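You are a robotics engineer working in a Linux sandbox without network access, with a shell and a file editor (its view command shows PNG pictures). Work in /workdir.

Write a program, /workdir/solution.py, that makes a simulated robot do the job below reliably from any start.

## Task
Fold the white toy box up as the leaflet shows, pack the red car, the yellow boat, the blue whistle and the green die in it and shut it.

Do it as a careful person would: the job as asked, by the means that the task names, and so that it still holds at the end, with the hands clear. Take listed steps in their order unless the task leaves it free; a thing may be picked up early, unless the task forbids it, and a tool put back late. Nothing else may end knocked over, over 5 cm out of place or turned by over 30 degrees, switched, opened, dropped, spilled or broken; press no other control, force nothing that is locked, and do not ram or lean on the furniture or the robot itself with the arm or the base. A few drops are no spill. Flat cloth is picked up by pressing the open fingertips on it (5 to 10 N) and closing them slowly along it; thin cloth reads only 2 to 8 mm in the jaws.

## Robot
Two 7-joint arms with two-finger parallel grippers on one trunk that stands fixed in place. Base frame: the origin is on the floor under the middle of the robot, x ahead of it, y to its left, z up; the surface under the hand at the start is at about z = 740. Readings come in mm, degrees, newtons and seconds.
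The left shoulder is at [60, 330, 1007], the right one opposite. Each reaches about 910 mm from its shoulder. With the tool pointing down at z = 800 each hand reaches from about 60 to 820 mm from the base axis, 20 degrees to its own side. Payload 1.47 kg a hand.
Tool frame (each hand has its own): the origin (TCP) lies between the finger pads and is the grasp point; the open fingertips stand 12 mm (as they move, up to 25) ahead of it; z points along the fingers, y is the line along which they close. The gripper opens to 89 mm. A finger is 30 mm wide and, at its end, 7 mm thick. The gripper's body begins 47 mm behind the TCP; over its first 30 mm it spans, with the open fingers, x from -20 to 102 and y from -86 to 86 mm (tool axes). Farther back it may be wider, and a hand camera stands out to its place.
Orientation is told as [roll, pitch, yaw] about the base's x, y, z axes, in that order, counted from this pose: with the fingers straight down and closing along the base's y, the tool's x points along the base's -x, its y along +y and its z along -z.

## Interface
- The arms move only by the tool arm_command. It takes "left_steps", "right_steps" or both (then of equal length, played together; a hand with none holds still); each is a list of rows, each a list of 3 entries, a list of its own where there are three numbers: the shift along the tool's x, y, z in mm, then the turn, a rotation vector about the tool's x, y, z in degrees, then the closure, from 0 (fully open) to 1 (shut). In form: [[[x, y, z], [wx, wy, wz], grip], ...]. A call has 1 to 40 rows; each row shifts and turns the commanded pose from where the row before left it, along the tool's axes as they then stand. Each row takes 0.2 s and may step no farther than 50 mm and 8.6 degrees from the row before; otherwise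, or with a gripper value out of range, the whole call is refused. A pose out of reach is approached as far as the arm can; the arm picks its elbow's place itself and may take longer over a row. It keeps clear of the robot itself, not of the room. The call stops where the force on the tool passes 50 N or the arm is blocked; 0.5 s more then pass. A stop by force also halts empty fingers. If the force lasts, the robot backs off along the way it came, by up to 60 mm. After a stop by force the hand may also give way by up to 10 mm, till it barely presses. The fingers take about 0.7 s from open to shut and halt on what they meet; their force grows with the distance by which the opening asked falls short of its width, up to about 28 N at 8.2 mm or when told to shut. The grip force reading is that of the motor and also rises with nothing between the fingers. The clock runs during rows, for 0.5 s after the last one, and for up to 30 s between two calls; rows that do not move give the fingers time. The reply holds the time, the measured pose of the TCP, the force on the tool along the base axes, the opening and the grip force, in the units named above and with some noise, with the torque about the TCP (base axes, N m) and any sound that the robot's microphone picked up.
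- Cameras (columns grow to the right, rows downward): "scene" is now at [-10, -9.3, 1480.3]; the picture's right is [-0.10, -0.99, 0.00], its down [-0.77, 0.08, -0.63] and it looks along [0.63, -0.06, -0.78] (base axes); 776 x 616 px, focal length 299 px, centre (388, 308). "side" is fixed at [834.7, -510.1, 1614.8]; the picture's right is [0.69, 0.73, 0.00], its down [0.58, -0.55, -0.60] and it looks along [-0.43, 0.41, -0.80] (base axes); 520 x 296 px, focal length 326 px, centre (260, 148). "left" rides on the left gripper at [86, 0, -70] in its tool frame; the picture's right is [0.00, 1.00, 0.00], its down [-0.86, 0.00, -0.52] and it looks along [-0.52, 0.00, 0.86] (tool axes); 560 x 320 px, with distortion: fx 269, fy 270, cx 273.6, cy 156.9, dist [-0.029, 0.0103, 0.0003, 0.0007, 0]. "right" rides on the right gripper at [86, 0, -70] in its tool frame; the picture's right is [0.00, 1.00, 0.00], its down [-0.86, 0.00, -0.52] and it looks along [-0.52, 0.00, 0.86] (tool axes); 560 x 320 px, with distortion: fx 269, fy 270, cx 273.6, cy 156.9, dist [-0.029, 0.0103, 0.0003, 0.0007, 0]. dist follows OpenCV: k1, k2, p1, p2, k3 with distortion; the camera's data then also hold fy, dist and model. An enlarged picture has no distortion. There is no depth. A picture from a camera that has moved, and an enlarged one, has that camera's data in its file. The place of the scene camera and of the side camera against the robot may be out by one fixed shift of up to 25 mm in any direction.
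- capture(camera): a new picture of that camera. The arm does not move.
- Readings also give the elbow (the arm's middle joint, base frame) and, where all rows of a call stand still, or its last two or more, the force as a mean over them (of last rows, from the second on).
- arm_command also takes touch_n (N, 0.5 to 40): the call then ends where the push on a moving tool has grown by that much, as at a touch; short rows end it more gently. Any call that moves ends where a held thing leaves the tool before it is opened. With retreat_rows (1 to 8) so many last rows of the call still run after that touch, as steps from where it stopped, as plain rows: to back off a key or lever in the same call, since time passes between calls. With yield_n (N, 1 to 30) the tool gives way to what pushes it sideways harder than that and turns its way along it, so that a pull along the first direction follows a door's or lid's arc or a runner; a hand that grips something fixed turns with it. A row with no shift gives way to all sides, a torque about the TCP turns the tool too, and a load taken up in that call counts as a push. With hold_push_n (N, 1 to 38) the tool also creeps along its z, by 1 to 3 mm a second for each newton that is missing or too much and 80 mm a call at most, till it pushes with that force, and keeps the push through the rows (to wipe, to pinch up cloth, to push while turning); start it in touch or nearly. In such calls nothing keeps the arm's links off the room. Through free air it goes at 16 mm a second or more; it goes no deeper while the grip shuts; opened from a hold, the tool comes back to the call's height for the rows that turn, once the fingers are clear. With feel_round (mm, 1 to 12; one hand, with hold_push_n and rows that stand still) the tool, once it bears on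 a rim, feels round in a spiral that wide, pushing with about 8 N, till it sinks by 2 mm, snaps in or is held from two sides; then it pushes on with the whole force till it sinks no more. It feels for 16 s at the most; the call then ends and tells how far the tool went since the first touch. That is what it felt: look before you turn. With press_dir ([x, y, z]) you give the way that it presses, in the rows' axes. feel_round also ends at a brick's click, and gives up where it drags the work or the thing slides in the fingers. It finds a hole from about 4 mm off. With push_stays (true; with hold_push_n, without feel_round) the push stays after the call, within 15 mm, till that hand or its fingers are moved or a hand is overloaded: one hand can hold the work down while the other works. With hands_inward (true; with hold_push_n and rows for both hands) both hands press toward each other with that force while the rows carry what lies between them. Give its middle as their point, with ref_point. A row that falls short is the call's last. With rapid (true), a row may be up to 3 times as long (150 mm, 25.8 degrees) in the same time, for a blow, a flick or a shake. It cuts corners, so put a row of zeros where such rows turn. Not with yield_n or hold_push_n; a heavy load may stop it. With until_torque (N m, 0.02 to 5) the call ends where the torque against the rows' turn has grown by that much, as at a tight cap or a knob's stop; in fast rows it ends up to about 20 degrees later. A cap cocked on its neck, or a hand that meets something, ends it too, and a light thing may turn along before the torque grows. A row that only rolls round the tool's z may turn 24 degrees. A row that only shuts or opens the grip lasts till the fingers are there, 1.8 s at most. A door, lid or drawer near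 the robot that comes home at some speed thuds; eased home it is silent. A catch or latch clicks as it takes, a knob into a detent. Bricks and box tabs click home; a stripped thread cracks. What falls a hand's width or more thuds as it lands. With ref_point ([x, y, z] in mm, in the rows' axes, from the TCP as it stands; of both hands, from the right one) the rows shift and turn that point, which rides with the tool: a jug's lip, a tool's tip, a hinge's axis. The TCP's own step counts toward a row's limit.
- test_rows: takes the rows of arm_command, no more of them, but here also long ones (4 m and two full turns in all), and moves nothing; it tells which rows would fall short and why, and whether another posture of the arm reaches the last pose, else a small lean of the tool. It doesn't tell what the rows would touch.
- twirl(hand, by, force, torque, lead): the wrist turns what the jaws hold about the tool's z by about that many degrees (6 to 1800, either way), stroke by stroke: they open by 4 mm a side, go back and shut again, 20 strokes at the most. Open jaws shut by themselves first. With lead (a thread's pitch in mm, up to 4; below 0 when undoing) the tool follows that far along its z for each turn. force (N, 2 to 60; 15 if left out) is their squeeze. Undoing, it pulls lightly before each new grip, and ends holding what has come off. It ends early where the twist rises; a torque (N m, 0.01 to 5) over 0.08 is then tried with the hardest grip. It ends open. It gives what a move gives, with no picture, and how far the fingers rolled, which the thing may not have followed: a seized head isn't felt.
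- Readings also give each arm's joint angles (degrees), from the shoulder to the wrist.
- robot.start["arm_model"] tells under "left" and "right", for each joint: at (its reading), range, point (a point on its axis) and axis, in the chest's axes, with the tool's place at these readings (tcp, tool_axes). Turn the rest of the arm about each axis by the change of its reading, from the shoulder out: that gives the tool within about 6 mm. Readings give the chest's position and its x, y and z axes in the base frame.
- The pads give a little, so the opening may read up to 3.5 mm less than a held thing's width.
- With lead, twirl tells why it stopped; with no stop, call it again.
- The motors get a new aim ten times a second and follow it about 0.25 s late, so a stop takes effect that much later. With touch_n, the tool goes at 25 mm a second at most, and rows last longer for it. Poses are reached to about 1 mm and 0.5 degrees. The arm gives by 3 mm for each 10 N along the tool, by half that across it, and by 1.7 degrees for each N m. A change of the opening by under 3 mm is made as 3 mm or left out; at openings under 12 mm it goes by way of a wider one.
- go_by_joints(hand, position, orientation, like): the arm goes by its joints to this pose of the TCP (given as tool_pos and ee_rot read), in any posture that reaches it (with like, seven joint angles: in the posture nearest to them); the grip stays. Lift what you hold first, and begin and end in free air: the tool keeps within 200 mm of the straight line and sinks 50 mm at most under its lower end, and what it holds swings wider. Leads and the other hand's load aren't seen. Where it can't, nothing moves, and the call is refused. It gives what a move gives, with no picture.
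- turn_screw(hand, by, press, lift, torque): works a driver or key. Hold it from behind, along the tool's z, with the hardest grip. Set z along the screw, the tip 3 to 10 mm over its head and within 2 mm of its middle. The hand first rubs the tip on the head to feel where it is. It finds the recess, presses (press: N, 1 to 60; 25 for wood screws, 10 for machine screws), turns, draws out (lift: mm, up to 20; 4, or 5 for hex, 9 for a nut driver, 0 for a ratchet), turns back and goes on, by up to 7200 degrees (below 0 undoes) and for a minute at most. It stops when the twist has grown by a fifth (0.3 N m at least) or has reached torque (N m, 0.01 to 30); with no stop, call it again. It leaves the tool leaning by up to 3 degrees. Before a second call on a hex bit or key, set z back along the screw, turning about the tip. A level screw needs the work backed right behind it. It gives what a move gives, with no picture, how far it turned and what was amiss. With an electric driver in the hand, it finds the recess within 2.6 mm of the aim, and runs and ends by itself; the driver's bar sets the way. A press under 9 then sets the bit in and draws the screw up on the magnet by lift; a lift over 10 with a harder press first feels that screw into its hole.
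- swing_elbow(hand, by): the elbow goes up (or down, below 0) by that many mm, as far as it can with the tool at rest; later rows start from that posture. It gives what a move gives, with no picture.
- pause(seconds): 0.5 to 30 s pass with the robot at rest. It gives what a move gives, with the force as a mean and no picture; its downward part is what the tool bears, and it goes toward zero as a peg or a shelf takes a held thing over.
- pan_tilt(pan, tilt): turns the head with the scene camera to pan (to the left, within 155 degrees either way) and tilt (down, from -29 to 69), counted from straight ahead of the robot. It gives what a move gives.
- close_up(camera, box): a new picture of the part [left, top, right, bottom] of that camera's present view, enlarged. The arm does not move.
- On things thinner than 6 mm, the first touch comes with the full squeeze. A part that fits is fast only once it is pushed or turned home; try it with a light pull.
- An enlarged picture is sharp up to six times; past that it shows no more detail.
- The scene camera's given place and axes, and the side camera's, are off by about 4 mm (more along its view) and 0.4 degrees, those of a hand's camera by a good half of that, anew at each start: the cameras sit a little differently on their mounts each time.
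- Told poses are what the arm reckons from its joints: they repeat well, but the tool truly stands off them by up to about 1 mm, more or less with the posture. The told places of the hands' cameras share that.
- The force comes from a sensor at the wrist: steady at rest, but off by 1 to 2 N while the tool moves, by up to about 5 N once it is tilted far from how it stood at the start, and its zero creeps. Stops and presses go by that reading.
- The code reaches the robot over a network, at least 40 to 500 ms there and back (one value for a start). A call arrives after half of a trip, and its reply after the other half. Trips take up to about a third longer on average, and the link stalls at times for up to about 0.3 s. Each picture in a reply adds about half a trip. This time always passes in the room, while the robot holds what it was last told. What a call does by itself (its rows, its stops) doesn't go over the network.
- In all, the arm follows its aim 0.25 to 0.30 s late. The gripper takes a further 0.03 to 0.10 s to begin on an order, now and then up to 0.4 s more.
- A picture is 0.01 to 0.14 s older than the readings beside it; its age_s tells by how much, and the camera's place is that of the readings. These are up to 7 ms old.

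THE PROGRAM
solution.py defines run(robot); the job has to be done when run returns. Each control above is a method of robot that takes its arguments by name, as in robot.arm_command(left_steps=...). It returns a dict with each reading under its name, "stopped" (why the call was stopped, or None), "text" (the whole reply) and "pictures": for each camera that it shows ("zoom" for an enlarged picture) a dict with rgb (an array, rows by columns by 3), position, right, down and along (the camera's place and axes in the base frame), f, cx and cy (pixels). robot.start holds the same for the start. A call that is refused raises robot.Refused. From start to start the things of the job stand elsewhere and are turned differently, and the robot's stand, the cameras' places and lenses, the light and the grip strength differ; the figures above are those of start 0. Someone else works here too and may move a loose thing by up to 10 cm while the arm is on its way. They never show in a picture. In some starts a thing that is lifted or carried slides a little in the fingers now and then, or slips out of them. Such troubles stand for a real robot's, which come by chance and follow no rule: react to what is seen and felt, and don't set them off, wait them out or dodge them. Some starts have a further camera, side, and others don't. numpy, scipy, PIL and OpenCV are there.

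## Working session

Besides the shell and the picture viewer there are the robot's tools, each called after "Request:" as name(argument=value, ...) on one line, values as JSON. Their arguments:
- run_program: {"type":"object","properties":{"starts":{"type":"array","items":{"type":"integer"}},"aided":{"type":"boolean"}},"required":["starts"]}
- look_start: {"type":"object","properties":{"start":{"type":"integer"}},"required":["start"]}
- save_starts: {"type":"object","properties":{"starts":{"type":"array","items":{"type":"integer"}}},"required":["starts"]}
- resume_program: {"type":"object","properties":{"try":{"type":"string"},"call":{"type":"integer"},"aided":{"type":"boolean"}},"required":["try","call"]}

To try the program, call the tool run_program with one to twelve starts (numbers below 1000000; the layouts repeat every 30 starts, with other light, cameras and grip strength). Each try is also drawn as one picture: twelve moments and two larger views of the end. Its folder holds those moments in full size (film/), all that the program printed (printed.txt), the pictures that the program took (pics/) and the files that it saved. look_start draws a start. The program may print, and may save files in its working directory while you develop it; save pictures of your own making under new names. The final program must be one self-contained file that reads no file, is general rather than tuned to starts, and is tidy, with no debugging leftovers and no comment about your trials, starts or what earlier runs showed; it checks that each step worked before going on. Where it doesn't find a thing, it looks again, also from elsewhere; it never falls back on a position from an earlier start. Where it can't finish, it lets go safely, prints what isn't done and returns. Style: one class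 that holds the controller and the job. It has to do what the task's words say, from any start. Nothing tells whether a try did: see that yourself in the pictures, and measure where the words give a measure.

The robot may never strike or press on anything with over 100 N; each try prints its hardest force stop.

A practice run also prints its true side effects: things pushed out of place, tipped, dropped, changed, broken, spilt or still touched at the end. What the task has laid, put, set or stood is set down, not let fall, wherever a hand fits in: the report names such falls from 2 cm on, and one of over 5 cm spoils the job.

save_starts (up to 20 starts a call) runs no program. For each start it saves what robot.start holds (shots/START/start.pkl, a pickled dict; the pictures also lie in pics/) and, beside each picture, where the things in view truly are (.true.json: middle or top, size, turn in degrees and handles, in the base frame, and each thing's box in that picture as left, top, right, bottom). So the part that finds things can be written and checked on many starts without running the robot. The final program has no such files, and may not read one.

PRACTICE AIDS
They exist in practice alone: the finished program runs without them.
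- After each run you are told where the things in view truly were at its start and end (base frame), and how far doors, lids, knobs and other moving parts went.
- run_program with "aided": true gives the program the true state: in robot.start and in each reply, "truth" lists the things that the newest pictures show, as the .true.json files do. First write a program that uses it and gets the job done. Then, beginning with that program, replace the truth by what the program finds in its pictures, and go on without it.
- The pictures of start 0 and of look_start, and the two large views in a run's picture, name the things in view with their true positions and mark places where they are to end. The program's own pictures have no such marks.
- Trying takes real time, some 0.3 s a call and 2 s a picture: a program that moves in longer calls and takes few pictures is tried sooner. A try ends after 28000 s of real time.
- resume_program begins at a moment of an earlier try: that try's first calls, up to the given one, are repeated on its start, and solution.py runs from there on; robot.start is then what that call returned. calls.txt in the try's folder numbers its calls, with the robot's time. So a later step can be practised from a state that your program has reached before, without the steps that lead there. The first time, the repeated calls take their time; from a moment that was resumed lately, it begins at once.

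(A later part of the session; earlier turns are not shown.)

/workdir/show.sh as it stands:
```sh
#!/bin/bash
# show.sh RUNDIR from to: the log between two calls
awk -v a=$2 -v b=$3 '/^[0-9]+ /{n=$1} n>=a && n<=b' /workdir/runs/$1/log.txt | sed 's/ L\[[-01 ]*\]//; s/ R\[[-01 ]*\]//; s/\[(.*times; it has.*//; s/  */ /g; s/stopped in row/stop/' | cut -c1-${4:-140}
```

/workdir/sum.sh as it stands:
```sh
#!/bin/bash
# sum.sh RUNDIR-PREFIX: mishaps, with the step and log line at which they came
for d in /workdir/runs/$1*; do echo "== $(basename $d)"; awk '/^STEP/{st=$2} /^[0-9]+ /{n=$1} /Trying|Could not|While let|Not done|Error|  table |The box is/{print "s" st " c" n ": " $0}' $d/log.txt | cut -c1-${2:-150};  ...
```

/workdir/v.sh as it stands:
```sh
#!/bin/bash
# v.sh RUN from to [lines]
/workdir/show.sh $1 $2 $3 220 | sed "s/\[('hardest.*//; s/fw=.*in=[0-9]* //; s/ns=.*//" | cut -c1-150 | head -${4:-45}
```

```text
truly, parts that move: white toy box left lid wing turns from 90 (shut) to 0 (open) degrees: 0 at the start, 0 to 152.9 on the way, 90.5 at the end; white toy box lid flap turns from 90 (shut) to 0 (open) degrees: 0 at the start, 0 to 139.1 on the way, 86.2 at the end; white toy box inner wall turns from 90 (shut) to 0 (open) degrees: -0 at the start, -0 to 132.6 on the way, 90.9 at the end; white toy box lid turns from 90 (shut) to 0 (open) degrees: 0 at the start, -0.7 to 93.7 on the way, 93.7 at the end; white toy box wall top turns from 90 (shut) to 0 (open) degrees: -0 at the start, -2.8 to 90 on the way, 88.3 at the end; white toy box left front ear turns from 90 (shut) to 0 (open) degrees: -0 at the start, -22.9 to 150.8 on the way, 89.6 at the end; white toy box left back ear turns from 90 (shut) to 0 (open) degrees: 0 at the start, -22.9 to 152.8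 on the way, 89.5 at the end; white toy box back wall turns from 90 (shut) to 0 (open) degrees: -0 at the start, -1.2 to 90.5 on the way, 87.6 at the end
The box is folded, packed and shut.
ANGLES Rs=89.4 Ls=90.1 fw=89.5 top=88.3 in=90.9 bw=87.6 lid=93.7 flap=86.2 Lw=90.5 Rw=90.9 Lfe=89.6 Rfe=89.6 Lbe=89.5 Rbe=89.5

start 65: the program ran to its end; ended at 937 s after 496 calls; force stops 0; side effects: none; picture: runs/079_start65/film.png
truly, at the start (base frame, mm): white toy box middle [627.0, 62.0, 741.0], turned 172.0 degrees; red car middle [632.0, 335.0, 749.0], turned 4.0 degrees; white toy box inside top [626.0, 61.0, 742.0], turned 172.0 degrees; yellow boat middle [690.0, -357.0, 750.0], turned -102.0 degrees; blue whistle middle [816.0, -241.0, 748.0], turned 102.0 degrees; green die middle [635.0, 275.0, 750.0], turned 13.0 degrees; white toy box right front ear middle [530.0, 176.0, 741.0], turned to -0.0 degrees (shut 90.0, open 0.0); white toy box right side middle [516.0, 78.0, 741.0], turned to -0.0 degrees (shut 90.0, open 0.0); white toy box wall top middle [645.0, 187.0, 741.0], turned to -0.0 degrees (shut 90.0, open 0.0); white toy box inner wall middle [649.0, 215.0, 741.0], turned to -0.0 degrees (shut 90.0, open 0.0); white toy box front wall middle [641.0, 159.0, 741.0], turned to -0.0 degrees (shut 90.0, open 0.0); white toy box right lid wing middle [496.0, -117.0, 741.0], turned to 0.0 degrees (shut 90.0, open 0.0); white toy box right back ear middle [502.0, -18.0, 741.0], turned to 0.0 degrees (shut 90.0, open 0.0); white toy box lid flap middle [585.0, -218.0, 741.0], turned to 0.0 degrees (shut 90.0, open 0.0); white toy box lid middle [598.0, -129.0, 741.0], turned to 0.0 degrees (shut 90.0, open 0.0); white toy box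 back wall middle [612.0, -35.0, 741.0], turned to -0.0 degrees (shut 90.0, open 0.0)
truly, at the end (base frame, mm): white toy box middle [566.0, 55.0, 741.0], turned -180.0 degrees; red car middle [586.0, 90.0, 751.0], turned 5.0 degrees; white toy box inside top [566.0, 54.0, 742.0], turned -180.0 degrees; yellow boat middle [534.0, 30.0, 752.0], turned -88.0 degrees; blue whistle middle [604.0, 42.0, 750.0], turned 56.0 degrees; green die middle [525.0, 96.0, 752.0], turned 90.0 degrees; white toy box right front ear middle [509.0, 125.0, 767.0], turned to 89.6 degrees (shut 90.0, open 0.0); white toy box wall top middle [566.0, 125.0, 793.0], turned to 89.2 degrees (shut 90.0, open 0.0); white toy box front wall middle [566.0, 128.0, 767.0], turned to 89.5 degrees (shut 90.0, open 0.0); white toy box lid flap middle [566.0, 119.0, 772.0], turned to 88.0 degrees (shut 90.0, open 0.0); white toy box inner wall middle [566.0, 123.0, 767.0], turned to 90.0 degrees (shut 90.0, open 0.0); white toy box right lid wing middle [484.0, 53.0, 774.0], turned to 90.3 degrees (shut 90.0, open 0.0); white toy box right side middle [480.0, 55.0, 767.0], turned to 89.9 degrees (shut 90.0, open 0.0); white toy box lid middle [566.0, 50.0, 794.0], turned to 91.8 degrees (shut 90.0, open 0.0); white toy box left front ear middle [623.0, 125.0, 767.0], turned to 89.6 degrees (shut 90.0, open 0.0); white toy box right back ear middle [508.0, -15.0, 767.0], turned to 89.6 degrees (shut 90.0, open 0.0)
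truly, parts that move: white toy box right front ear turns from 90 (shut) to 0 (open) degrees: -0 at the start, -24.4 to 151.7 on the way, 89.6 at the end; white toy box right side turns from 90 (shut) to 0 (open) degrees: -0 at the start, -0 to 147.8 on the way, 89.9 at the end; white toy box wall top turns from 90 (shut) to 0 (open) degrees: -0 at the start, -0 to 90.9 on the way, 89.2 at the end; white toy box inner wall turns from 90 (shut) to 0 (open) degrees: -0 at the start, -0 to 129.7 on the way, 90 at the end; white toy box front wall turns from 90 (shut) to 0 (open) degrees: -0 at the start, -0.1 to 90.8 on the way, 89.5 at the end; white toy box right lid wing turns from 90 (shut) to 0 (open) degrees: 0 at the start, -0.2 to 153 on the way, 90.3 at the end; white toy box right back ear turns from 90 (shut) to 0 (open) degrees: 0 at the start, -24.3 to 154.6 on the way, 89.6 at the end; white toy box lid flap turns from 90 (shut) to 0 (open) degrees: 0 at the start, 0 to 138 on the way, 88 at the end
The box is folded, packed and shut.
ANGLES Rs=89.9 Ls=89.4 fw=89.5 top=89.2 in=90.0 bw=87.7 lid=91.8 flap=88.0 Lw=91.2 Rw=90.3 Lfe=89.6 Rfe=89.6 Lbe=89.5 Rbe=89.6

start 66: the program ran to its end; ended at 1001 s after 574 calls; force stops 0; side effects: none; picture: runs/079_start66/film.png
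truly, at the start (base frame, mm): white toy box middle [565.0, 76.0, 741.0], turned -164.0 degrees; red car middle [403.0, 69.0, 749.0], turned 112.0 degrees; white toy box inside top [565.0, 75.0, 742.0], turned -164.0 degrees; yellow boat middle [738.0, -352.0, 750.0], turned 125.0 degrees; blue whistle middle [681.0, -280.0, 748.0], turned 130.0 degrees; green die middle [541.0, 306.0, 750.0], turned 176.0 degrees; white toy box inner wall middle [523.0, 225.0, 741.0], turned to -0.0 degrees (shut 90.0, open 0.0); white toy box wall top middle [530.0, 198.0, 741.0], turned to -0.0 degrees (shut 90.0, open 0.0); white toy box right front ear middle [430.0, 141.0, 741.0], turned to -0.0 degrees (shut 90.0, open 0.0); white toy box front wall middle [538.0, 170.0, 741.0], turned to -0.0 degrees (shut 90.0, open 0.0); white toy box right lid wing middle [519.0, -141.0, 741.0], turned to 0.0 degrees (shut 90.0, open 0.0); white toy box right side middle [457.0, 45.0, 741.0], turned to -0.0 degrees (shut 90.0, open 0.0); white toy box left front ear middle [645.0, 201.0, 741.0], turned to -0.0 degrees (shut 90.0, open 0.0); white toy box right back ear middle [483.0, -48.0, 741.0], turned to 0.0 degrees (shut 90.0, open 0.0); white toy box left side middle [672.0, 106.0, 741.0], turned to -0.0 degrees (shut 90.0, open 0.0); white toy box lid middle [617.0, -110.0, 741.0], turned to 0.0 degrees (shut 90.0, open 0.0)
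truly, at the end (base frame, mm): white toy box middle [518.0, 58.0, 741.0], turned -180.0 degrees; red car middle [537.0, 95.0, 751.0], turned 180.0 degrees; white toy box inside top [518.0, 57.0, 742.0], turned -180.0 degrees; yellow boat middle [488.0, 37.0, 752.0], turned 87.0 degrees; blue whistle middle [552.0, 33.0, 750.0], turned 84.0 degrees; green die middle [476.0, 93.0, 752.0], turned 179.0 degrees; white toy box wall top middle [518.0, 128.0, 793.0], turned to 88.5 degrees (shut 90.0, open 0.0); white toy box right front ear middle [461.0, 128.0, 767.0], turned to 89.6 degrees (shut 90.0, open 0.0); white toy box front wall middle [518.0, 131.0, 767.0], turned to 89.5 degrees (shut 90.0, open 0.0); white toy box inner wall middle [518.0, 125.0, 768.0], turned to 90.7 degrees (shut 90.0, open 0.0); white toy box lid flap middle [518.0, 122.0, 769.0], turned to 86.6 degrees (shut 90.0, open 0.0); white toy box left front ear middle [575.0, 128.0, 767.0], turned to 89.6 degrees (shut 90.0, open 0.0); white toy box right lid wing middle [436.0, 56.0, 772.0], turned to 90.7 degrees (shut 90.0, open 0.0); white toy box right side middle [432.0, 58.0, 767.0], turned to 89.7 degrees (shut 90.0, open 0.0); white toy box lid middle [518.0, 53.0, 792.0], turned to 93.3 degrees (shut 90.0, open 0.0); white axle pin middle [503.0, -590.0, 759.0], turned 0.0 degrees
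truly, parts that move: white toy box inner wall turns from 90 (shut) to 0 (open) degrees: -0 at the start, -0 to 128.8 on the way, 90.7 at the end; white toy box wall top turns from 90 (shut) to 0 (open) degrees: -0 at the start, -0 to 89.7 on the way, 88.5 at the end; white toy box right front ear turns from 90 (shut) to 0 (open) degrees: -0 at the start, -18.8 to 149.3 on the way, 89.6 at the end; white toy box front wall turns from 90 (shut) to 0 (open) degrees: -0 at the start, -0.1 to 91.1 on the way, 89.5 at the end; white toy box right lid wing turns from 90 (shut) to 0 (open) degrees: 0 at the start, 0 to 153.2 on the way, 90.7 at the end; white toy box right side turns from 90 (shut) to 0 (open) degrees: -0 at the start, -0 to 145.9 on the way, 89.7 at the end; white toy box left front ear turns from 90 (shut) to 0 (open) degrees: -0 at the start, -16.9 to 150.3 on the way, 89.6 at the end; white toy box right back ear turns from 90 (shut) to 0 (open) degrees: 0 at the start, -18.7 to 151.8 on the way, 89.5 at the end
The box is folded, packed and shut.
ANGLES Rs=89.7 Ls=89.4 fw=89.5 top=88.5 in=90.7 bw=87.6 lid=93.3 flap=86.6 Lw=89.3 Rw=90.7 Lfe=89.6 Rfe=89.6 Lbe=89.5 Rbe=89.5

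start 72: the program ran to its end; ended at 983 s after 522 calls; force stops 0; side effects: none; picture: runs/079_start72/film.png
truly, at the start (base frame, mm): white toy box middle [553.0, 47.0, 741.0], turned -171.0 degrees; red car middle [541.0, 370.0, 749.0], turned 126.0 degrees; white toy box inside top [553.0, 46.0, 742.0], turned -171.0 degrees; yellow boat middle [698.0, -386.0, 750.0], turned 34.0 degrees; blue whistle middle [650.0, -324.0, 748.0], turned 177.0 degrees; green die middle [518.0, 260.0, 750.0], turned 82.0 degrees; white toy box right front ear middle [428.0, 128.0, 741.0], turned to -0.0 degrees (shut 90.0, open 0.0); white toy box inner wall middle [530.0, 200.0, 741.0], turned to -0.0 degrees (shut 90.0, open 0.0); white toy box wall top middle [534.0, 172.0, 741.0], turned to -0.0 degrees (shut 90.0, open 0.0); white toy box front wall middle [538.0, 144.0, 741.0], turned to -0.0 degrees (shut 90.0, open 0.0); white toy box right lid wing middle [481.0, -163.0, 741.0], turned to 0.0 degrees (shut 90.0, open 0.0); white toy box right side middle [442.0, 30.0, 741.0], turned to -0.0 degrees (shut 90.0, open 0.0); white toy box right back ear middle [458.0, -66.0, 741.0], turned to 0.0 degrees (shut 90.0, open 0.0); white toy box lid middle [582.0, -144.0, 741.0], turned to 0.0 degrees (shut 90.0, open 0.0); white toy box lid flap middle [596.0, -233.0, 741.0], turned to 0.0 degrees (shut 90.0, open 0.0); white toy box left front ear middle [649.0, 162.0, 741.0], turned to -0.0 degrees (shut 90.0, open 0.0)
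truly, at the end (base frame, mm): white toy box middle [514.0, 57.0, 741.0], turned -179.0 degrees; red car middle [534.0, 88.0, 751.0], turned -179.0 degrees; white toy box inside top [514.0, 56.0, 742.0], turned -179.0 degrees; yellow boat middle [482.0, 31.0, 752.0], turned -91.0 degrees; blue whistle middle [551.0, 32.0, 750.0], turned 74.0 degrees; green die middle [474.0, 94.0, 752.0], turned 180.0 degrees; white toy box wall top middle [513.0, 127.0, 793.0], turned to 88.9 degrees (shut 90.0, open 0.0); white toy box right front ear middle [457.0, 126.0, 767.0], turned to 89.6 degrees (shut 90.0, open 0.0); white toy box front wall middle [513.0, 129.0, 767.0], turned to 89.5 degrees (shut 90.0, open 0.0); white toy box lid flap middle [513.0, 121.0, 773.0], turned to 88.1 degrees (shut 90.0, open 0.0); white toy box inner wall middle [513.0, 124.0, 767.0], turned to 90.3 degrees (shut 90.0, open 0.0); white toy box left front ear middle [570.0, 128.0, 767.0], turned to 89.6 degrees (shut 90.0, open 0.0); white toy box right lid wing middle [431.0, 54.0, 774.0], turned to 89.5 degrees (shut 90.0, open 0.0); white toy box right side middle [428.0, 56.0, 767.0], turned to 90.5 degrees (shut 90.0, open 0.0); white toy box lid middle [514.0, 52.0, 794.0], turned to 91.7 degrees (shut 90.0, open 0.0); white axle pin middle [553.0, -540.0, 759.0], turned 0.0 degrees
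truly, parts that move: white toy box right front ear turns from 90 (shut) to 0 (open) degrees: -0 at the start, -25.8 to 152.3 on the way, 89.6 at the end; white toy box inner wall turns from 90 (shut) to 0 (open) degrees: -0 at the start, -0 to 130.1 on the way, 90.3 at the end; white toy box wall top turns from 90 (shut) to 0 (open) degrees: -0 at the start, -0.1 to 90.9 on the way, 88.9 at the end; white toy box front wall turns from 90 (shut) to 0 (open) degrees: -0 at the start, -0.1 to 90.8 on the way, 89.5 at the end; white toy box right lid wing turns from 90 (shut) to 0 (open) degrees: 0 at the start, -0.2 to 151.5 on the way, 89.5 at the end; white toy box right side turns from 90 (shut) to 0 (open) degrees: -0 at the start, -0.1 to 148.2 on the way, 90.5 at the end; white toy box right back ear turns from 90 (shut) to 0 (open) degrees: 0 at the start, -25.7 to 153.1 on the way, 89.5 at the end; white toy box lid turns from 90 (shut) to 0 (open) degrees: 0 at the start, -0.7 to 92.2 on the way, 91.7 at the end
The box is folded, packed and shut.
ANGLES Rs=90.5 Ls=89.4 fw=89.5 top=88.9 in=90.3 bw=87.7 lid=91.7 flap=88.1 Lw=89.8 Rw=89.5 Lfe=89.6 Rfe=89.6 Lbe=89.5 Rbe=89.5

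start 73: the program ran to its end; ended at 1007 s after 612 calls; force stops 1, the hardest at 50 N; side effects: none; picture: runs/079_start73/film.png
truly, at the start (base frame, mm): white toy box middle [416.0, -34.0, 741.0], turned -160.0 degrees; red car middle [420.0, 374.0, 749.0], turned -160.0 degrees; white toy box inside top [416.0, -35.0, 742.0], turned -160.0 degrees; yellow boat middle [664.0, -239.0, 750.0], turned -44.0 degrees; blue whistle middle [324.0, -376.0, 748.0], turned -75.0 degrees; green die middle [499.0, 242.0, 750.0], turned -19.0 degrees; white toy box inner wall middle [363.0, 111.0, 741.0], turned to -0.0 degrees (shut 90.0, open 0.0); white toy box left front ear middle [487.0, 97.0, 741.0], turned to -0.0 degrees (shut 90.0, open 0.0); white toy box wall top middle [373.0, 85.0, 741.0], turned to -0.0 degrees (shut 90.0, open 0.0); white toy box front wall middle [382.0, 58.0, 741.0], turned to -0.0 degrees (shut 90.0, open 0.0); white toy box back wall middle [450.0, -127.0, 741.0], turned to -0.0 degrees (shut 90.0, open 0.0); white toy box lid middle [482.0, -215.0, 741.0], turned to 0.0 degrees (shut 90.0, open 0.0); white toy box right back ear middle [345.0, -164.0, 741.0], turned to 0.0 degrees (shut 90.0, open 0.0); white toy box right lid wing middle [387.0, -254.0, 741.0], turned to 0.0 degrees (shut 90.0, open 0.0); white toy box left side middle [521.0, 4.0, 741.0], turned to -0.0 degrees (shut 90.0, open 0.0); white toy box left back ear middle [554.0, -88.0, 741.0], turned to 0.0 degrees (shut 90.0, open 0.0)
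truly, at the end (base frame, mm): white toy box middle [369.0, 56.0, 741.0], turned 179.0 degrees; red car middle [389.0, 92.0, 751.0], turned 180.0 degrees; white toy box inside top [369.0, 55.0, 742.0], turned 179.0 degrees; yellow boat middle [338.0, 33.0, 752.0], turned -89.0 degrees; blue whistle middle [397.0, 26.0, 750.0], turned -115.0 degrees; green die middle [329.0, 97.0, 752.0], turned 0.0 degrees; white toy box wall top middle [370.0, 126.0, 793.0], turned to 87.4 degrees (shut 90.0, open 0.0); white toy box front wall middle [370.0, 129.0, 767.0], turned to 89.5 degrees (shut 90.0, open 0.0); white toy box lid flap middle [370.0, 120.0, 772.0], turned to 87.9 degrees (shut 90.0, open 0.0); white toy box left front ear middle [427.0, 126.0, 767.0], turned to 89.6 degrees (shut 90.0, open 0.0); white toy box inner wall middle [370.0, 124.0, 768.0], turned to 91.8 degrees (shut 90.0, open 0.0); white toy box right front ear middle [314.0, 127.0, 766.0], turned to 89.6 degrees (shut 90.0, open 0.0); white axle pin middle [401.0, -540.0, 759.0], turned 180.0 degrees; white axle pin middle [353.0, -540.0, 759.0], turned 0.0 degrees; white axle pin middle [449.0, -540.0, 759.0], turned 180.0 degrees; white toy box lid middle [369.0, 51.0, 794.0], turned to 91.9 degrees (shut 90.0, open 0.0)
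truly, parts that move: white toy box inner wall turns from 90 (shut) to 0 (open) degrees: -0 at the start, -0 to 132.8 on the way, 91.8 at the end; white toy box left front ear turns from 90 (shut) to 0 (open) degrees: -0 at the start, -24.9 to 152.5 on the way, 89.6 at the end; white toy box wall top turns from 90 (shut) to 0 (open) degrees: -0 at the start, -3 to 89.4 on the way, 87.4 at the end; white toy box front wall turns from 90 (shut) to 0 (open) degrees: -0 at the start, -0.1 to 90.9 on the way, 89.5 at the end; white toy box back wall turns from 90 (shut) to 0 (open) degrees: -0 at the start, -1.2 to 90.5 on the way, 87.7 at the end; white toy box lid turns from 90 (shut) to 0 (open) degrees: 0 at the start, -1.4 to 92.2 on the way, 91.9 at the end; white toy box right back ear turns from 90 (shut) to 0 (open) degrees: 0 at the start, -27.7 to 151.9 on the way, 89.5 at the end; white toy box right lid wing turns from 90 (shut) to 0 (open) degrees: 0 at the start, 0 to 153.2 on the way, 90.7 at the end
The box is folded, packed and shut.
ANGLES Rs=90.6 Ls=89.4 fw=89.5 top=87.4 in=91.8 bw=87.7 lid=91.9 flap=87.9 Lw=91.0 Rw=90.7 Lfe=89.6 Rfe=89.6 Lbe=89.5 Rbe=89.5

start 75: the program ran to its end; ended at 1053 s after 521 calls; force stops 0; side effects: none; picture: runs/079_start75/film.png
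truly, at the start (base frame, mm): white toy box middle [661.0, 71.0, 741.0], turned 161.0 degrees; red car middle [638.0, 365.0, 749.0], turned -111.0 degrees; white toy box inside top [661.0, 70.0, 742.0], turned 161.0 degrees; yellow boat middle [506.0, -19.0, 751.0], turned 30.0 degrees; blue whistle middle [591.0, -335.0, 748.0], turned 161.0 degrees; green die middle [556.0, 454.0, 750.0], turned -153.0 degrees; white toy box right lid wing middle [502.0, -82.0, 741.0], turned to 0.0 degrees (shut 90.0, open 0.0); white toy box right back ear middle [524.0, 14.0, 741.0], turned to -0.0 degrees (shut 90.0, open 0.0); white toy box lid middle [600.0, -111.0, 741.0], turned to 0.0 degrees (shut 90.0, open 0.0); white toy box lid flap middle [571.0, -197.0, 741.0], turned to 0.0 degrees (shut 90.0, open 0.0); white toy box right front ear middle [587.0, 201.0, 741.0], turned to -0.0 degrees (shut 90.0, open 0.0); white toy box back wall middle [630.0, -22.0, 741.0], turned to 0.0 degrees (shut 90.0, open 0.0); white toy box right side middle [555.0, 107.0, 741.0], turned to -0.0 degrees (shut 90.0, open 0.0); white toy box left lid wing middle [696.0, -147.0, 741.0], turned to 0.0 degrees (shut 90.0, open 0.0); white toy box left back ear middle [736.0, -57.0, 741.0], turned to 0.0 degrees (shut 90.0, open 0.0); white toy box wall top middle [701.0, 191.0, 741.0], turned to -0.0 degrees (shut 90.0, open 0.0)
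truly, at the end (base frame, mm): white toy box middle [569.0, 61.0, 741.0], turned 179.0 degrees; white toy box inside top [569.0, 59.0, 742.0], turned 179.0 degrees; yellow boat middle [540.0, 40.0, 752.0], turned -92.0 degrees; blue whistle middle [606.0, 40.0, 750.0], turned 71.0 degrees; green die middle [528.0, 93.0, 752.0], turned -180.0 degrees; white toy box wall top middle [569.0, 131.0, 793.0], turned to 90.2 degrees (shut 90.0, open 0.0); white toy box front wall middle [570.0, 133.0, 767.0], turned to 89.5 degrees (shut 90.0, open 0.0); white toy box lid flap middle [569.0, 124.0, 772.0], turned to 87.9 degrees (shut 90.0, open 0.0); white toy box inner wall middle [569.0, 128.0, 767.0], turned to 89.0 degrees (shut 90.0, open 0.0); white toy box right lid wing middle [487.0, 60.0, 773.0], turned to 91.9 degrees (shut 90.0, open 0.0); white toy box right side middle [482.0, 62.0, 767.0], turned to 89.9 degrees (shut 90.0, open 0.0); white axle pin middle [603.0, -490.0, 759.0], turned 0.0 degrees; yellow felt plug middle [522.0, -545.0, 753.0], turned -90.0 degrees; white toy box lid middle [568.0, 55.0, 793.0], turned to 91.9 degrees (shut 90.0, open 0.0); white toy box left front ear middle [626.0, 130.0, 767.0], turned to 89.6 degrees (shut 90.0, open 0.0); white axle pin middle [651.0, -490.0, 759.0], turned 180.0 degrees
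truly, parts that move: white toy box right lid wing turns from 90 (shut) to 0 (open) degrees: 0 at the start, -0.3 to 155.8 on the way, 91.9 at the end; white toy box right back ear turns from 90 (shut) to 0 (open) degrees: -0 at the start, -24.5 to 153.8 on the way, 89.6 at the end; white toy box lid turns from 90 (shut) to 0 (open) degrees: 0 at the start, -0.8 to 92.1 on the way, 91.9 at the end; white toy box lid flap turns from 90 (shut) to 0 (open) degrees: 0 at the start, 0 to 139.5 on the way, 87.9 at the end; white toy box right front ear turns from 90 (shut) to 0 (open) degrees: -0 at the start, -24.5 to 150.4 on the way, 89.6 at the end; white toy box back wall turns from 90 (shut) to 0 (open) degrees: 0 at the start, -1 to 90.6 on the way, 87.7 at the end; white toy box right side turns from 90 (shut) to 0 (open) degrees: -0 at the start, -0 to 147.8 on the way, 89.9 at the end; white toy box left lid wing turns from 90 (shut) to 0 (open) degrees: 0 at the start, 0 to 154 on the way, 91.3 at the end
The box is folded, packed and shut.
ANGLES Rs=89.9 Ls=89.4 fw=89.5 top=90.2 in=89.0 bw=87.7 lid=91.9 flap=87.9 Lw=91.3 Rw=91.9 Lfe=89.6 Rfe=89.6 Lbe=89.6 Rbe=89.6

start 76: the program ran to its end; ended at 962 s after 515 calls; force stops 0; side effects: none; picture: runs/079_start76/film.png
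truly, at the start (base frame, mm): white toy box middle [612.0, 48.0, 741.0], turned 177.0 degrees; red car middle [690.0, 305.0, 749.0], turned 59.0 degrees; white toy box inside top [612.0, 47.0, 742.0], turned 177.0 degrees; yellow boat middle [521.0, -322.0, 750.0], turned 27.0 degrees; blue whistle middle [411.0, 7.0, 748.0], turned 69.0 degrees; green die middle [428.0, 402.0, 750.0], turned 22.0 degrees; white toy box right lid wing middle [500.0, -143.0, 741.0], turned to 0.0 degrees (shut 90.0, open 0.0); white toy box right back ear middle [496.0, -44.0, 741.0], turned to 0.0 degrees (shut 90.0, open 0.0); white toy box lid middle [603.0, -144.0, 741.0], turned to 0.0 degrees (shut 90.0, open 0.0); white toy box right front ear middle [505.0, 152.0, 741.0], turned to -0.0 degrees (shut 90.0, open 0.0); white toy box lid flap middle [598.0, -234.0, 741.0], turned to 0.0 degrees (shut 90.0, open 0.0); white toy box back wall middle [607.0, -50.0, 741.0], turned to -0.0 degrees (shut 90.0, open 0.0); white toy box right side middle [500.0, 54.0, 741.0], turned to -0.0 degrees (shut 90.0, open 0.0); white toy box inner wall middle [619.0, 203.0, 741.0], turned to -0.0 degrees (shut 90.0, open 0.0); white toy box wall top middle [618.0, 175.0, 741.0], turned to -0.0 degrees (shut 90.0, open 0.0); white toy box front wall middle [617.0, 146.0, 741.0], turned to -0.0 degrees (shut 90.0, open 0.0)
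truly, at the end (base frame, mm): white toy box middle [515.0, 57.0, 741.0], turned 180.0 degrees; red car middle [535.0, 89.0, 751.0], turned -179.0 degrees; white toy box inside top [515.0, 55.0, 742.0], turned 180.0 degrees; yellow boat middle [481.0, 34.0, 752.0], turned -90.0 degrees; blue whistle middle [546.0, 36.0, 750.0], turned 85.0 degrees; green die middle [471.0, 87.0, 752.0], turned 0.0 degrees; white toy box wall top middle [515.0, 127.0, 793.0], turned to 89.0 degrees (shut 90.0, open 0.0); white toy box right front ear middle [459.0, 127.0, 767.0], turned to 89.6 degrees (shut 90.0, open 0.0); white toy box lid flap middle [515.0, 120.0, 776.0], turned to 89.1 degrees (shut 90.0, open 0.0); white toy box front wall middle [515.0, 129.0, 767.0], turned to 89.5 degrees (shut 90.0, open 0.0); white toy box inner wall middle [515.0, 124.0, 767.0], turned to 90.2 degrees (shut 90.0, open 0.0); white toy box right lid wing middle [433.0, 56.0, 775.0], turned to 90.4 degrees (shut 90.0, open 0.0); white toy box left front ear middle [572.0, 126.0, 767.0], turned to 89.6 degrees (shut 90.0, open 0.0); white toy box right side middle [429.0, 57.0, 767.0], turned to 90.0 degrees (shut 90.0, open 0.0); white toy box lid middle [515.0, 51.0, 795.0], turned to 90.5 degrees (shut 90.0, open 0.0); white axle pin middle [503.0, -590.0, 759.0], turned 0.0 degrees
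truly, parts that move: white toy box right lid wing turns from 90 (shut) to 0 (open) degrees: 0 at the start, 0 to 152.7 on the way, 90.4 at the end; white toy box right back ear turns from 90 (shut) to 0 (open) degrees: 0 at the start, -21.8 to 152.3 on the way, 89.5 at the end; white toy box lid turns from 90 (shut) to 0 (open) degrees: 0 at the start, -0.6 to 90.9 on the way, 90.5 at the end; white toy box right front ear turns from 90 (shut) to 0 (open) degrees: -0 at the start, -21.9 to 152 on the way, 89.6 at the end; white toy box lid flap turns from 90 (shut) to 0 (open) degrees: 0 at the start, 0 to 137.5 on the way, 89.1 at the end; white toy box back wall turns from 90 (shut) to 0 (open) degrees: -0 at the start, -1.2 to 90.5 on the way, 87.6 at the end; white toy box right side turns from 90 (shut) to 0 (open) degrees: -0 at the start, -0 to 146.9 on the way, 90 at the end; white toy box inner wall turns from 90 (shut) to 0 (open) degrees: -0 at the start, -0 to 133.5 on the way, 90.2 at the end
The box is folded, packed and shut.
ANGLES Rs=90.0 Ls=89.3 fw=89.5 top=89.0 in=90.2 bw=87.6 lid=90.5 flap=89.1 Lw=92.1 Rw=90.4 Lfe=89.6 Rfe=89.6 Lbe=89.5 Rbe=89.5

start 78: the program ran to its end; ended at 880 s after 500 calls; force stops 0; side effects: none; picture: runs/079_start78/film.png
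truly, at the start (base frame, mm): white toy box middle [642.0, 101.0, 741.0], turned 158.0 degrees; red car middle [711.0, 370.0, 749.0], turned 82.0 degrees; white toy box inside top [642.0, 100.0, 742.0], turned 158.0 degrees; yellow boat middle [514.0, -292.0, 750.0], turned 115.0 degrees; blue whistle middle [622.0, -399.0, 748.0], turned -19.0 degrees; green die middle [520.0, 342.0, 750.0], turned 163.0 degrees; white toy box lid flap middle [536.0, -162.0, 741.0], turned to 0.0 degrees (shut 90.0, open 0.0); white toy box lid middle [570.0, -78.0, 741.0], turned to 0.0 degrees (shut 90.0, open 0.0); white toy box left lid wing middle [664.0, -120.0, 741.0], turned to 0.0 degrees (shut 90.0, open 0.0); white toy box right front ear middle [576.0, 234.0, 741.0], turned to -0.0 degrees (shut 90.0, open 0.0); white toy box right lid wing middle [473.0, -43.0, 741.0], turned to 0.0 degrees (shut 90.0, open 0.0); white toy box inner wall middle [700.0, 244.0, 741.0], turned to -0.0 degrees (shut 90.0, open 0.0); white toy box back wall middle [605.0, 10.0, 741.0], turned to -0.0 degrees (shut 90.0, open 0.0); white toy box wall top middle [690.0, 218.0, 741.0], turned to -0.0 degrees (shut 90.0, open 0.0); white toy box front wall middle [679.0, 192.0, 741.0], turned to -0.0 degrees (shut 90.0, open 0.0); white toy box right side middle [538.0, 143.0, 741.0], turned to -0.0 degrees (shut 90.0, open 0.0)
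truly, at the end (base frame, mm): white toy box middle [514.0, 61.0, 741.0], turned 179.0 degrees; red car middle [533.0, 98.0, 751.0], turned 178.0 degrees; white toy box inside top [514.0, 60.0, 742.0], turned 179.0 degrees; yellow boat middle [482.0, 42.0, 752.0], turned 93.0 degrees; blue whistle middle [547.0, 28.0, 750.0], turned -97.0 degrees; green die middle [472.0, 103.0, 752.0], turned -90.0 degrees; white toy box wall top middle [515.0, 131.0, 793.0], turned to 89.7 degrees (shut 90.0, open 0.0); white toy box right front ear middle [459.0, 132.0, 767.0], turned to 89.6 degrees (shut 90.0, open 0.0); white toy box front wall middle [515.0, 133.0, 767.0], turned to 89.5 degrees (shut 90.0, open 0.0); white toy box inner wall middle [515.0, 128.0, 767.0], turned to 89.6 degrees (shut 90.0, open 0.0); white toy box lid flap middle [515.0, 125.0, 768.0], turned to 86.6 degrees (shut 90.0, open 0.0); white toy box right lid wing middle [432.0, 60.0, 772.0], turned to 90.0 degrees (shut 90.0, open 0.0); white toy box left front ear middle [572.0, 130.0, 767.0], turned to 89.6 degrees (shut 90.0, open 0.0); white toy box right side middle [428.0, 62.0, 767.0], turned to 90.0 degrees (shut 90.0, open 0.0); white toy box lid middle [514.0, 55.0, 792.0], turned to 93.3 degrees (shut 90.0, open 0.0); white toy box right back ear middle [455.0, -8.0, 767.0], turned to 89.5 degrees (shut 90.0, open 0.0)
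truly, parts that move: white toy box lid flap turns from 90 (shut) to 0 (open) degrees: 0 at the start, 0 to 136.7 on the way, 86.6 at the end; white toy box lid turns from 90 (shut) to 0 (open) degrees: 0 at the start, -0.7 to 93.4 on the way, 93.3 at the end; white toy box left lid wing turns from 90 (shut) to 0 (open) degrees: 0 at the start, 0 to 153.7 on the way, 91.1 at the end; white toy box right front ear turns from 90 (shut) to 0 (open) degrees: -0 at the start, -22.2 to 151.1 on the way, 89.6 at the end; white toy box right lid wing turns from 90 (shut) to 0 (open) degrees: 0 at the start, -0.3 to 151.9 on the way, 90 at the end; white toy box inner wall turns from 90 (shut) to 0 (open) degrees: -0 at the start, -0 to 132.4 on the way, 89.6 at the end; white toy box back wall turns from 90 (shut) to 0 (open) degrees: -0 at the start, -1.1 to 90.5 on the way, 87.5 at the end; white toy box wall top turns from 90 (shut) to 0 (open) degrees: -0 at the start, -2.9 to 90.7 on the way, 89.7 at the end
The box is folded, packed and shut.
ANGLES Rs=90.0 Ls=89.4 fw=89.5 top=89.7 in=89.6 bw=87.5 lid=93.3 flap=86.6 Lw=91.1 Rw=90.0 Lfe=89.6 Rfe=89.6 Lbe=89.5 Rbe=89.5

start 79: the program ran to its end; ended at 910 s after 542 calls; force stops 0; side effects: none; picture: runs/079_start79/film.png
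truly, at the start (base frame, mm): white toy box middle [556.0, 162.0, 741.0], turned -171.0 degrees; red car middle [721.0, 357.0, 749.0], turned 129.0 degrees; white toy box inside top [556.0, 161.0, 742.0], turned -171.0 degrees; yellow boat middle [630.0, -226.0, 750.0], turned 31.0 degrees; blue whistle middle [458.0, -311.0, 748.0], turned 18.0 degrees; green die middle [450.0, 386.0, 750.0], turned 118.0 degrees; white toy box right lid wing middle [487.0, -48.0, 741.0], turned to 0.0 degrees (shut 90.0, open 0.0); white toy box right back ear middle [461.0, 48.0, 741.0], turned to 0.0 degrees (shut 90.0, open 0.0); white toy box lid middle [587.0, -28.0, 741.0], turned to 0.0 degrees (shut 90.0, open 0.0); white toy box inner wall middle [531.0, 315.0, 741.0], turned to -0.0 degrees (shut 90.0, open 0.0); white toy box wall top middle [535.0, 287.0, 741.0], turned to -0.0 degrees (shut 90.0, open 0.0); white toy box lid flap middle [602.0, -117.0, 741.0], turned to 0.0 degrees (shut 90.0, open 0.0); white toy box front wall middle [540.0, 259.0, 741.0], turned to -0.0 degrees (shut 90.0, open 0.0); white toy box back wall middle [572.0, 66.0, 741.0], turned to -0.0 degrees (shut 90.0, open 0.0); white toy box right front ear middle [429.0, 242.0, 741.0], turned to -0.0 degrees (shut 90.0, open 0.0); white toy box left front ear middle [650.0, 278.0, 741.0], turned to -0.0 degrees (shut 90.0, open 0.0)
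truly, at the end (base frame, mm): white toy box middle [521.0, 64.0, 741.0], turned -180.0 degrees; red car middle [542.0, 96.0, 751.0], turned -180.0 degrees; white toy box inside top [521.0, 62.0, 742.0], turned -180.0 degrees; yellow boat middle [489.0, 38.0, 752.0], turned -86.0 degrees; blue whistle middle [558.0, 41.0, 750.0], turned 63.0 degrees; green die middle [480.0, 107.0, 752.0], turned 180.0 degrees; white toy box wall top middle [520.0, 134.0, 793.0], turned to 89.7 degrees (shut 90.0, open 0.0); white toy box right front ear middle [464.0, 133.0, 767.0], turned to 89.6 degrees (shut 90.0, open 0.0); white axle pin middle [503.0, -490.0, 759.0], turned 0.0 degrees; white toy box lid flap middle [520.0, 127.0, 773.0], turned to 88.2 degrees (shut 90.0, open 0.0); white toy box front wall middle [520.0, 136.0, 767.0], turned to 89.5 degrees (shut 90.0, open 0.0); white toy box inner wall middle [520.0, 131.0, 767.0], turned to 89.5 degrees (shut 90.0, open 0.0); white axle pin middle [551.0, -490.0, 759.0], turned 180.0 degrees; yellow felt plug middle [422.0, -545.0, 753.0], turned -90.0 degrees; white toy box right lid wing middle [438.0, 62.0, 774.0], turned to 90.4 degrees (shut 90.0, open 0.0); white toy box right side middle [434.0, 63.0, 767.0], turned to 89.9 degrees (shut 90.0, open 0.0)
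truly, parts that move: white toy box right lid wing turns from 90 (shut) to 0 (open) degrees: 0 at the start, 0 to 152.7 on the way, 90.4 at the end; white toy box right back ear turns from 90 (shut) to 0 (open) degrees: 0 at the start, -24.2 to 152.5 on the way, 89.5 at the end; white toy box lid turns from 90 (shut) to 0 (open) degrees: 0 at the start, -1.6 to 91.9 on the way, 91.5 at the end; white toy box inner wall turns from 90 (shut) to 0 (open) degrees: -0 at the start, -0 to 131.8 on the way, 89.5 at the end; white toy box wall top turns from 90 (shut) to 0 (open) degrees: -0 at the start, -2.9 to 91.3 on the way, 89.7 at the end; white toy box lid flap turns from 90 (shut) to 0 (open) degrees: 0 at the start, 0 to 136.5 on the way, 88.2 at the end; white toy box front wall turns from 90 (shut) to 0 (open) degrees: -0 at the start, -0.1 to 90.7 on the way, 89.5 at the end; white toy box back wall turns from 90 (shut) to 0 (open) degrees: -0 at the start, -1.4 to 90.5 on the way, 87.6 at the end
The box is folded, packed and shut.
ANGLES Rs=89.9 Ls=89.3 fw=89.5 top=89.7 in=89.5 bw=87.6 lid=91.5 flap=88.2 Lw=91.0 Rw=90.4 Lfe=89.6 Rfe=89.6 Lbe=89.5 Rbe=89.5

start 90: the program ran to its end; ended at 855 s after 516 calls; force stops 0; side effects: none; picture: runs/079_start90/film.png
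truly, at the start (base frame, mm): white toy box middle [565.0, -50.0, 741.0], turned 146.0 degrees; red car middle [571.0, 210.0, 749.0], turned -88.0 degrees; white toy box inside top [564.0, -51.0, 742.0], turned 146.0 degrees; yellow boat middle [433.0, -435.0, 750.0], turned 126.0 degrees; blue whistle middle [682.0, -296.0, 748.0], turned -176.0 degrees; green die middle [551.0, 407.0, 750.0], turned 160.0 degrees; white toy box lid middle [456.0, -209.0, 741.0], turned to 0.0 degrees (shut 90.0, open 0.0); white toy box lid flap middle [405.0, -284.0, 741.0], turned to 0.0 degrees (shut 90.0, open 0.0); white toy box right lid wing middle [370.0, -154.0, 741.0], turned to 0.0 degrees (shut 90.0, open 0.0); white toy box left lid wing middle [539.0, -270.0, 741.0], turned to 0.0 degrees (shut 90.0, open 0.0); white toy box back wall middle [510.0, -131.0, 741.0], turned to -0.0 degrees (shut 90.0, open 0.0); white toy box right front ear middle [529.0, 95.0, 741.0], turned to -0.0 degrees (shut 90.0, open 0.0); white toy box right back ear middle [418.0, -68.0, 741.0], turned to 0.0 degrees (shut 90.0, open 0.0); white toy box left back ear middle [602.0, -194.0, 741.0], turned to 0.0 degrees (shut 90.0, open 0.0); white toy box right side middle [472.0, 13.0, 741.0], turned to -0.0 degrees (shut 90.0, open 0.0); white toy box left side middle [658.0, -113.0, 741.0], turned to -0.0 degrees (shut 90.0, open 0.0)
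truly, at the end (base frame, mm): white toy box middle [518.0, 57.0, 741.0], turned -179.0 degrees; red car middle [537.0, 87.0, 751.0], turned -1.0 degrees; white toy box inside top [518.0, 55.0, 742.0], turned -179.0 degrees; yellow boat middle [493.0, 78.0, 752.0], turned -83.0 degrees; blue whistle middle [551.0, 43.0, 750.0], turned 89.0 degrees; white toy box wall top middle [517.0, 127.0, 793.0], turned to 89.0 degrees (shut 90.0, open 0.0); white toy box right front ear middle [460.0, 125.0, 767.0], turned to 89.6 degrees (shut 90.0, open 0.0); white toy box front wall middle [517.0, 129.0, 767.0], turned to 89.5 degrees (shut 90.0, open 0.0); white toy box lid flap middle [517.0, 120.0, 771.0], turned to 87.7 degrees (shut 90.0, open 0.0); white toy box inner wall middle [517.0, 124.0, 767.0], turned to 90.2 degrees (shut 90.0, open 0.0); white toy box left front ear middle [574.0, 128.0, 767.0], turned to 89.6 degrees (shut 90.0, open 0.0); white toy box right lid wing middle [436.0, 53.0, 773.0], turned to 91.7 degrees (shut 90.0, open 0.0); white toy box right side middle [432.0, 55.0, 767.0], turned to 90.0 degrees (shut 90.0, open 0.0); white toy box lid middle [518.0, 51.0, 793.0], turned to 92.1 degrees (shut 90.0, open 0.0); white axle pin middle [503.0, -590.0, 759.0], turned 0.0 degrees; white toy box right back ear middle [461.0, -14.0, 767.0], turned to 89.5 degrees (shut 90.0, open 0.0)
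truly, parts that move: white toy box lid turns from 90 (shut) to 0 (open) degrees: 0 at the start, -0.7 to 92.5 on the way, 92.1 at the end; white toy box lid flap turns from 90 (shut) to 0 (open) degrees: 0 at the start, 0 to 139.6 on the way, 87.7 at the end; white toy box right lid wing turns from 90 (shut) to 0 (open) degrees: 0 at the start, 0 to 154.8 on the way, 91.7 at the end; white toy box left lid wing turns from 90 (shut) to 0 (open) degrees: 0 at the start, 0 to 153.6 on the way, 90.8 at the end; white toy box back wall turns from 90 (shut) to 0 (open) degrees: -0 at the start, -1.1 to 90.5 on the way, 87.7 at the end; white toy box right front ear turns from 90 (shut) to 0 (open) degrees: -0 at the start, -22.1 to 152.1 on the way, 89.6 at the end; white toy box right back ear turns from 90 (shut) to 0 (open) degrees: 0 at the start, -22.1 to 151.7 on the way, 89.5 at the end; white toy box left back ear turns from 90 (shut) to 0 (open) degrees: 0 at the start, -16.3 to 153.6 on the way, 89.5 at the end
The box is folded, packed and shut.
ANGLES Rs=90.0 Ls=89.4 fw=89.5 top=89.0 in=90.2 bw=87.7 lid=92.1 flap=87.7 Lw=90.8 Rw=91.7 Lfe=89.6 Rfe=89.6 Lbe=89.5 Rbe=89.5
```

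```bash
cd /workdir; ./sum.sh 079 | grep -v "table 7" | cut -c1-200; for r in 75 90; do echo == $r; sed -n '/^STEP 15/,/^STEP 16/p' runs/079_start$r/log.txt | cut -c1-130 | grep -v SEE; done
```

```text
== 079_start64
s16 c521: The box is folded, packed and shut.
== 079_start65
s16 c495: The box is folded, packed and shut.
== 079_start66
s14 c496: Trying again: the hand camera does not show the green die
s16 c573: The box is folded, packed and shut.
== 079_start69
s14 c440: Trying again: the hand camera does not show the green die
s16 c499: The box is folded, packed and shut.
== 079_start72
s13 c442: Trying again: the toy slipped out
s16 c521: The box is folded, packed and shut.
== 079_start73
s1 c93: Trying again: the right hand did not get there: stopped in row 3 (right hand): the force on the tool passed its limit at 50 N (the readings ar
s6 c309: Trying again: the tray slipped out of the fingers
s6 c331: Trying again: the fingers missed the blue whistle
s16 c611: The box is folded, packed and shut.
== 079_start75
s14 c457: Trying again: the hand camera does not show the green die
s16 c520: The box is folded, packed and shut.
== 079_start76
s16 c514: The box is folded, packed and shut.
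== 079_start78
s16 c499: The box is folded, packed and shut.
== 079_start79
s16 c541: The box is folded, packed and shut.
== 079_start90
s12 c415: Trying again: the toy slipped out
s16 c515: The box is folded, packed and shut.
== 079_start93
s16 c526: The box is folded, packed and shut.
== 75
STEP 15 at call 487, 973s: see that all toys are still in the box
  TOY 490 scene red car misfit 0.21 [588.4  83.2] err[-0.6  1.2  0. ]
  TOY 493 scene yellow boat misfit 0.29 [537.5  33.1] err[-1.5  2.1  2. ]
  TOY 496 scene blue whistle misfit 0.20 [602.7  31.7] err[-2.3  0.7 19. ]
  TOY 499 scene green die misfit 0.31 [535.   86.2] err[8.  2.2 0. ]
STEP 16 at call 499, 973s: shut the lid
== 90
STEP 15 at call 473, 775s: see that all toys are still in the box
  TOY 476 scene red car misfit 0.26 [535.6  78.6] err[-1.4  0.6  0.2]
  TOY 479 scene yellow boat misfit 0.75 [497.3  71.1] err[5.3 1.1 1.1]
  TOY 480 scene yellow boat misfit 0.88 [ 427.4 -646.8] err[ -64.6 -716.8   26.7]
481 780s go_by_joints l[124.9 -50.3 260.3] w32.0 e275 L[1 1 0] R[0 0 0]    
482 782s l[125.8 -49.5 260.4] w0.0 e274 L[1 1 0] R[0 0 0]    
  TOY 483 left yellow boat misfit 2.93 [496.1  49.8] err[  4.1 -20.2 -88.9]
484 784s go_by_joints l[-114.3 -266.7  279.7] w0.0 e334 L[1 0 0] R[0 0 0]    
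485 787s go_by_joints r[122.3 151.8 261.2] w35.5 e275 L[1 0 0] R[0 0 0]    
486 789s r[122.2 149.4 259.3] w0.0 e274 L[1 0 0] R[0 0 0]    
  TOY 487 right yellow boat misfit 0.13 [489.1  71.9] err[-2.9  1.9 -7. ]
488 791s go_by_joints r[-122.2  361.1  280.5] w0.0 e334 L[1 0 0] R[0 0 0]    
  TOY 491 scene blue whistle misfit 0.21 [547.4  32.7] err[-2.6 -2.3  2. ]
  TOY 494 scene green die misfit 0.23 [473.6  75.3] err[  5.6   1.3 -82.9]
STEP 16 at call 494, 791s: shut the lid
```

```bash
cd /workdir && ./v.sh 079_start73 70 100 50; ./v.sh 079_start73 296 345 70
```

```text
70 89s l[ 174.7 -230.7 93.3] w43.9 e316 
 TOY 71 left green die misfit 0.15 [494.6 242.7] err[-4.4 0.7 0.6]
72 91s l[ 169.4 -231.6 30.7] w43.9 e311 
73 93s l[ 169.4 -230.9 3.2] w43.9 e304 
74 94s l[ 169.4 -231.1 1.5] w20.0 e304 
75 96s l[ 214.3 -246. 21.7] w20.0 e311 
76 98s l[ 214.8 -245.9 1.6] w20.0 e310 stop 6 (left hand): the force on the tool changed by as much 
77 99s l[ 214.7 -245.9 2.1] w32.0 e310 
78 101s l[ 214.5 -246. 87.3] w32.0 e317 
79 102s l[ 214.5 -246.2 139.5] w32.0 e320 
80 103s go_by_joints l[ 105.4 -331. 280.3] w32.0 e338 
 TOY 82 scene green die misfit 0.30 [536. 270.8] err[ 0. -0.2 89.6]
 SEE 83 scene 0.99 [415.9 -33.3 290.2] err[-0.1 0.7 0.2] 
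84 108s go_by_joints l[ 49.9 -39.6 139.3] w32.0 e302 
85 110s l[ 49.9 -40.6 8.8] w0.0 e282 
86 112s l[ 50.8 -40.9 2. ] w0.0 e288 L[-3 2 27] 
87 113s l[ 50.7 -40.9 2. ] w0.0 e291 L[-2 1 34] 
 SEE 88 scene 0.96 [415.8 -33.3 290.2] err[-0.2 0.7 0.2] 
89 115s go_by_joints r[-157.3 20.2 139.3] w36.9 e275 L[-2 0 34] 
90 118s r[-157.7 18.4 4. ] w0.0 e260 L[-4 2 37] 
91 119s r[-158.1 19.7 0.4] w0.0 e261 L[-3 2 37] 
92 120s r[-157.4 19.9 0.1] w0.0 e261 L[-3 2 37] R[ 1 -1 3] 
93 121s r[-155.6 19.6 0.1] w0.0 e261 L[0 2 3] box[417 -34 741] -160/0 stop 3 (right hand): the force on the tool passed its limit 
Trying again: the right hand did not get there: stop 3 (right hand): the force on the tool passed its limit at 50 N (the readings are from after the s
94 122s r[-154.1 19.1 0.2] w11.7 e261 L[0 1 4] R[-2 1 3] 
95 124s r[-155.3 19.7 59.5] w12.0 e266 L[0 1 3] 
96 125s l[ 51.4 -40.7 16.8] w0.0 e290 
97 126s r[-154.7 19.8 139.8] w12.0 e276 
98 128s go_by_joints r[-111.4 257.4 280.3] w12.0 e334 
99 130s l[ 51.2 -41.8 140. ] w0.0 e302 
100 131s go_by_joints l[ 105.1 -330.7 280.4] w0.0 e334 
 SEE 101 scene 0.99 [416. -33.6 290.1] err[-1. 0.4 0.1] 
299 496s go_by_joints r[-85.5 -32.8 140.1] w0.0 e174 
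300 499s r[-86. -34.2 77.5] w29.9 e158 
301 501s r[-86.2 -10.1 27.8] w29.9 e156 
302 502s r[-86.2 -11.3 27.8] w2.1 e156 box[378 51 741] 180/0 
303 505s r[-85.9 40.6 81.5] w2.1 e321 bw=50 Rbe=89 Lbe=89 box[378 25 796] -180/50 
304 506s r[-86.1 54. 85.9] w2.1 e339 bw=60 box[378 16 804] -180/60 
305 508s r[-86.1 68.7 87.5] w2.1 e352 bw=23 box[377 -6 770] -176/23 
306 509s swing_elbow r[-86. 68.8 87.4] w2.1 e352 box[377 -6 769] -175/23 [('right hand out of reach, approached as f', 'row 1')]
307 510s r[-85.5 83.4 87.6] w2.1 e353 R[-1 2 3] bw=22 box[377 -18 767] -174/21 
308 511s swing_elbow r[-85.4 83.4 87.5] w2.1 e352 R[-1 2 3] [('right hand out of reach, approached as f', 'row 1')]
309 512s r[-86.4 99.8 83. ] w0.0 e327 bw=15 box[377 -26 743] -167/1 
Trying again: the tray slipped out of the fingers
310 513s r[-85.9 99.4 83. ] w12.0 e327 bw=17 box[377 -26 741] -167/0 
311 514s r[-86. 154.6 107.2] w12.0 e383 lid=-1 
312 515s r[-85.5 154.8 139.8] w12.0 e414 
313 519s go_by_joints r[ 23.4 364.4 280.3] w12.0 e332 
 SEE 314 scene 0.17 [368.1 55.4 272.1] tilt=43 bw=67 
 SEE 314 scene 0.20 [365.2 53.8 274.4] tilt=44 bw=67 
 SEE 314 scene 0.20 [364.4 52.1 274.8] tilt=44 bw=69 
 SEE 316 scene 0.90 [376.2 -25.3 283.4] err[-0.8 0.7 0.4] bw=16 
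 SEE 317 scene 0.91 [376.2 -25.3 283.4] err[-0.8 0.7 0.4] bw=16 
 TOY 319 scene red car misfit 0.21 [415.2 372.5] err[-4.8 -1.5 0.3]
 TOY 321 scene yellow boat misfit 0.28 [ 670.4 -273.4] err[-5.6 5.6 -1. ]
 TOY 323 scene blue whistle misfit 0.15 [ 326.1 -370.1] err[ 2.1 5.9 27. ]
 TOY 325 scene blue whistle misfit 0.15 [ 326.1 -370.1] err[ 2.1 5.9 26.3]
326 532s go_by_joints r[-135.6 309.9 150.3] w12.0 e533 
327 533s r[-136. 310.5 94.6] w48.1 e524 
 TOY 328 right blue whistle misfit 0.11 [ 324.9 -370.7] err[ 0.9 5.3 26.5]
329 535s r[-131.5 322.1 34. ] w48.1 e505 
330 537s r[-129.2 327.3 6.3] w48.1 e496 
331 538s r[-129.1 327.7 4.5] w0.0 e496 
Trying again: the fingers missed the blue whistle
332 540s r[-129. 327.8 4. ] w12.0 e496 
333 541s r[-134.6 316.7 62.5] w12.0 e514 
334 542s r[-134.6 316.4 150.6] w12.0 e529 
335 545s go_by_joints r[-43.5 286.3 279.9] w12.0 e334 
 TOY 337 scene blue whistle misfit 0.14 [ 287. -287.5] err[ 2. 5.5 26. ]
 TOY 339 scene blue whistle misfit 0.13 [ 287. -287.4] err[ 2. 5.6 26.2]
340 548s go_by_joints r[-147.3 233.8 150.5] w12.0 e529 
341 550s r[-148.2 234.4 93. ] w72.0 e513 
 TOY 342 right blue whistle misfit 0.09 [ 286.7 -290. ] err[ 1.7 3. 10.3]
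343 551s r[-149.3 237.3 31. ] w72.0 e465 
344 553s r[-149.3 236.8 2.9] w72.0 e431 
345 555s r[-147.6 237.1 0.8] w49.1 e433 R[-2 -1 10] 
```

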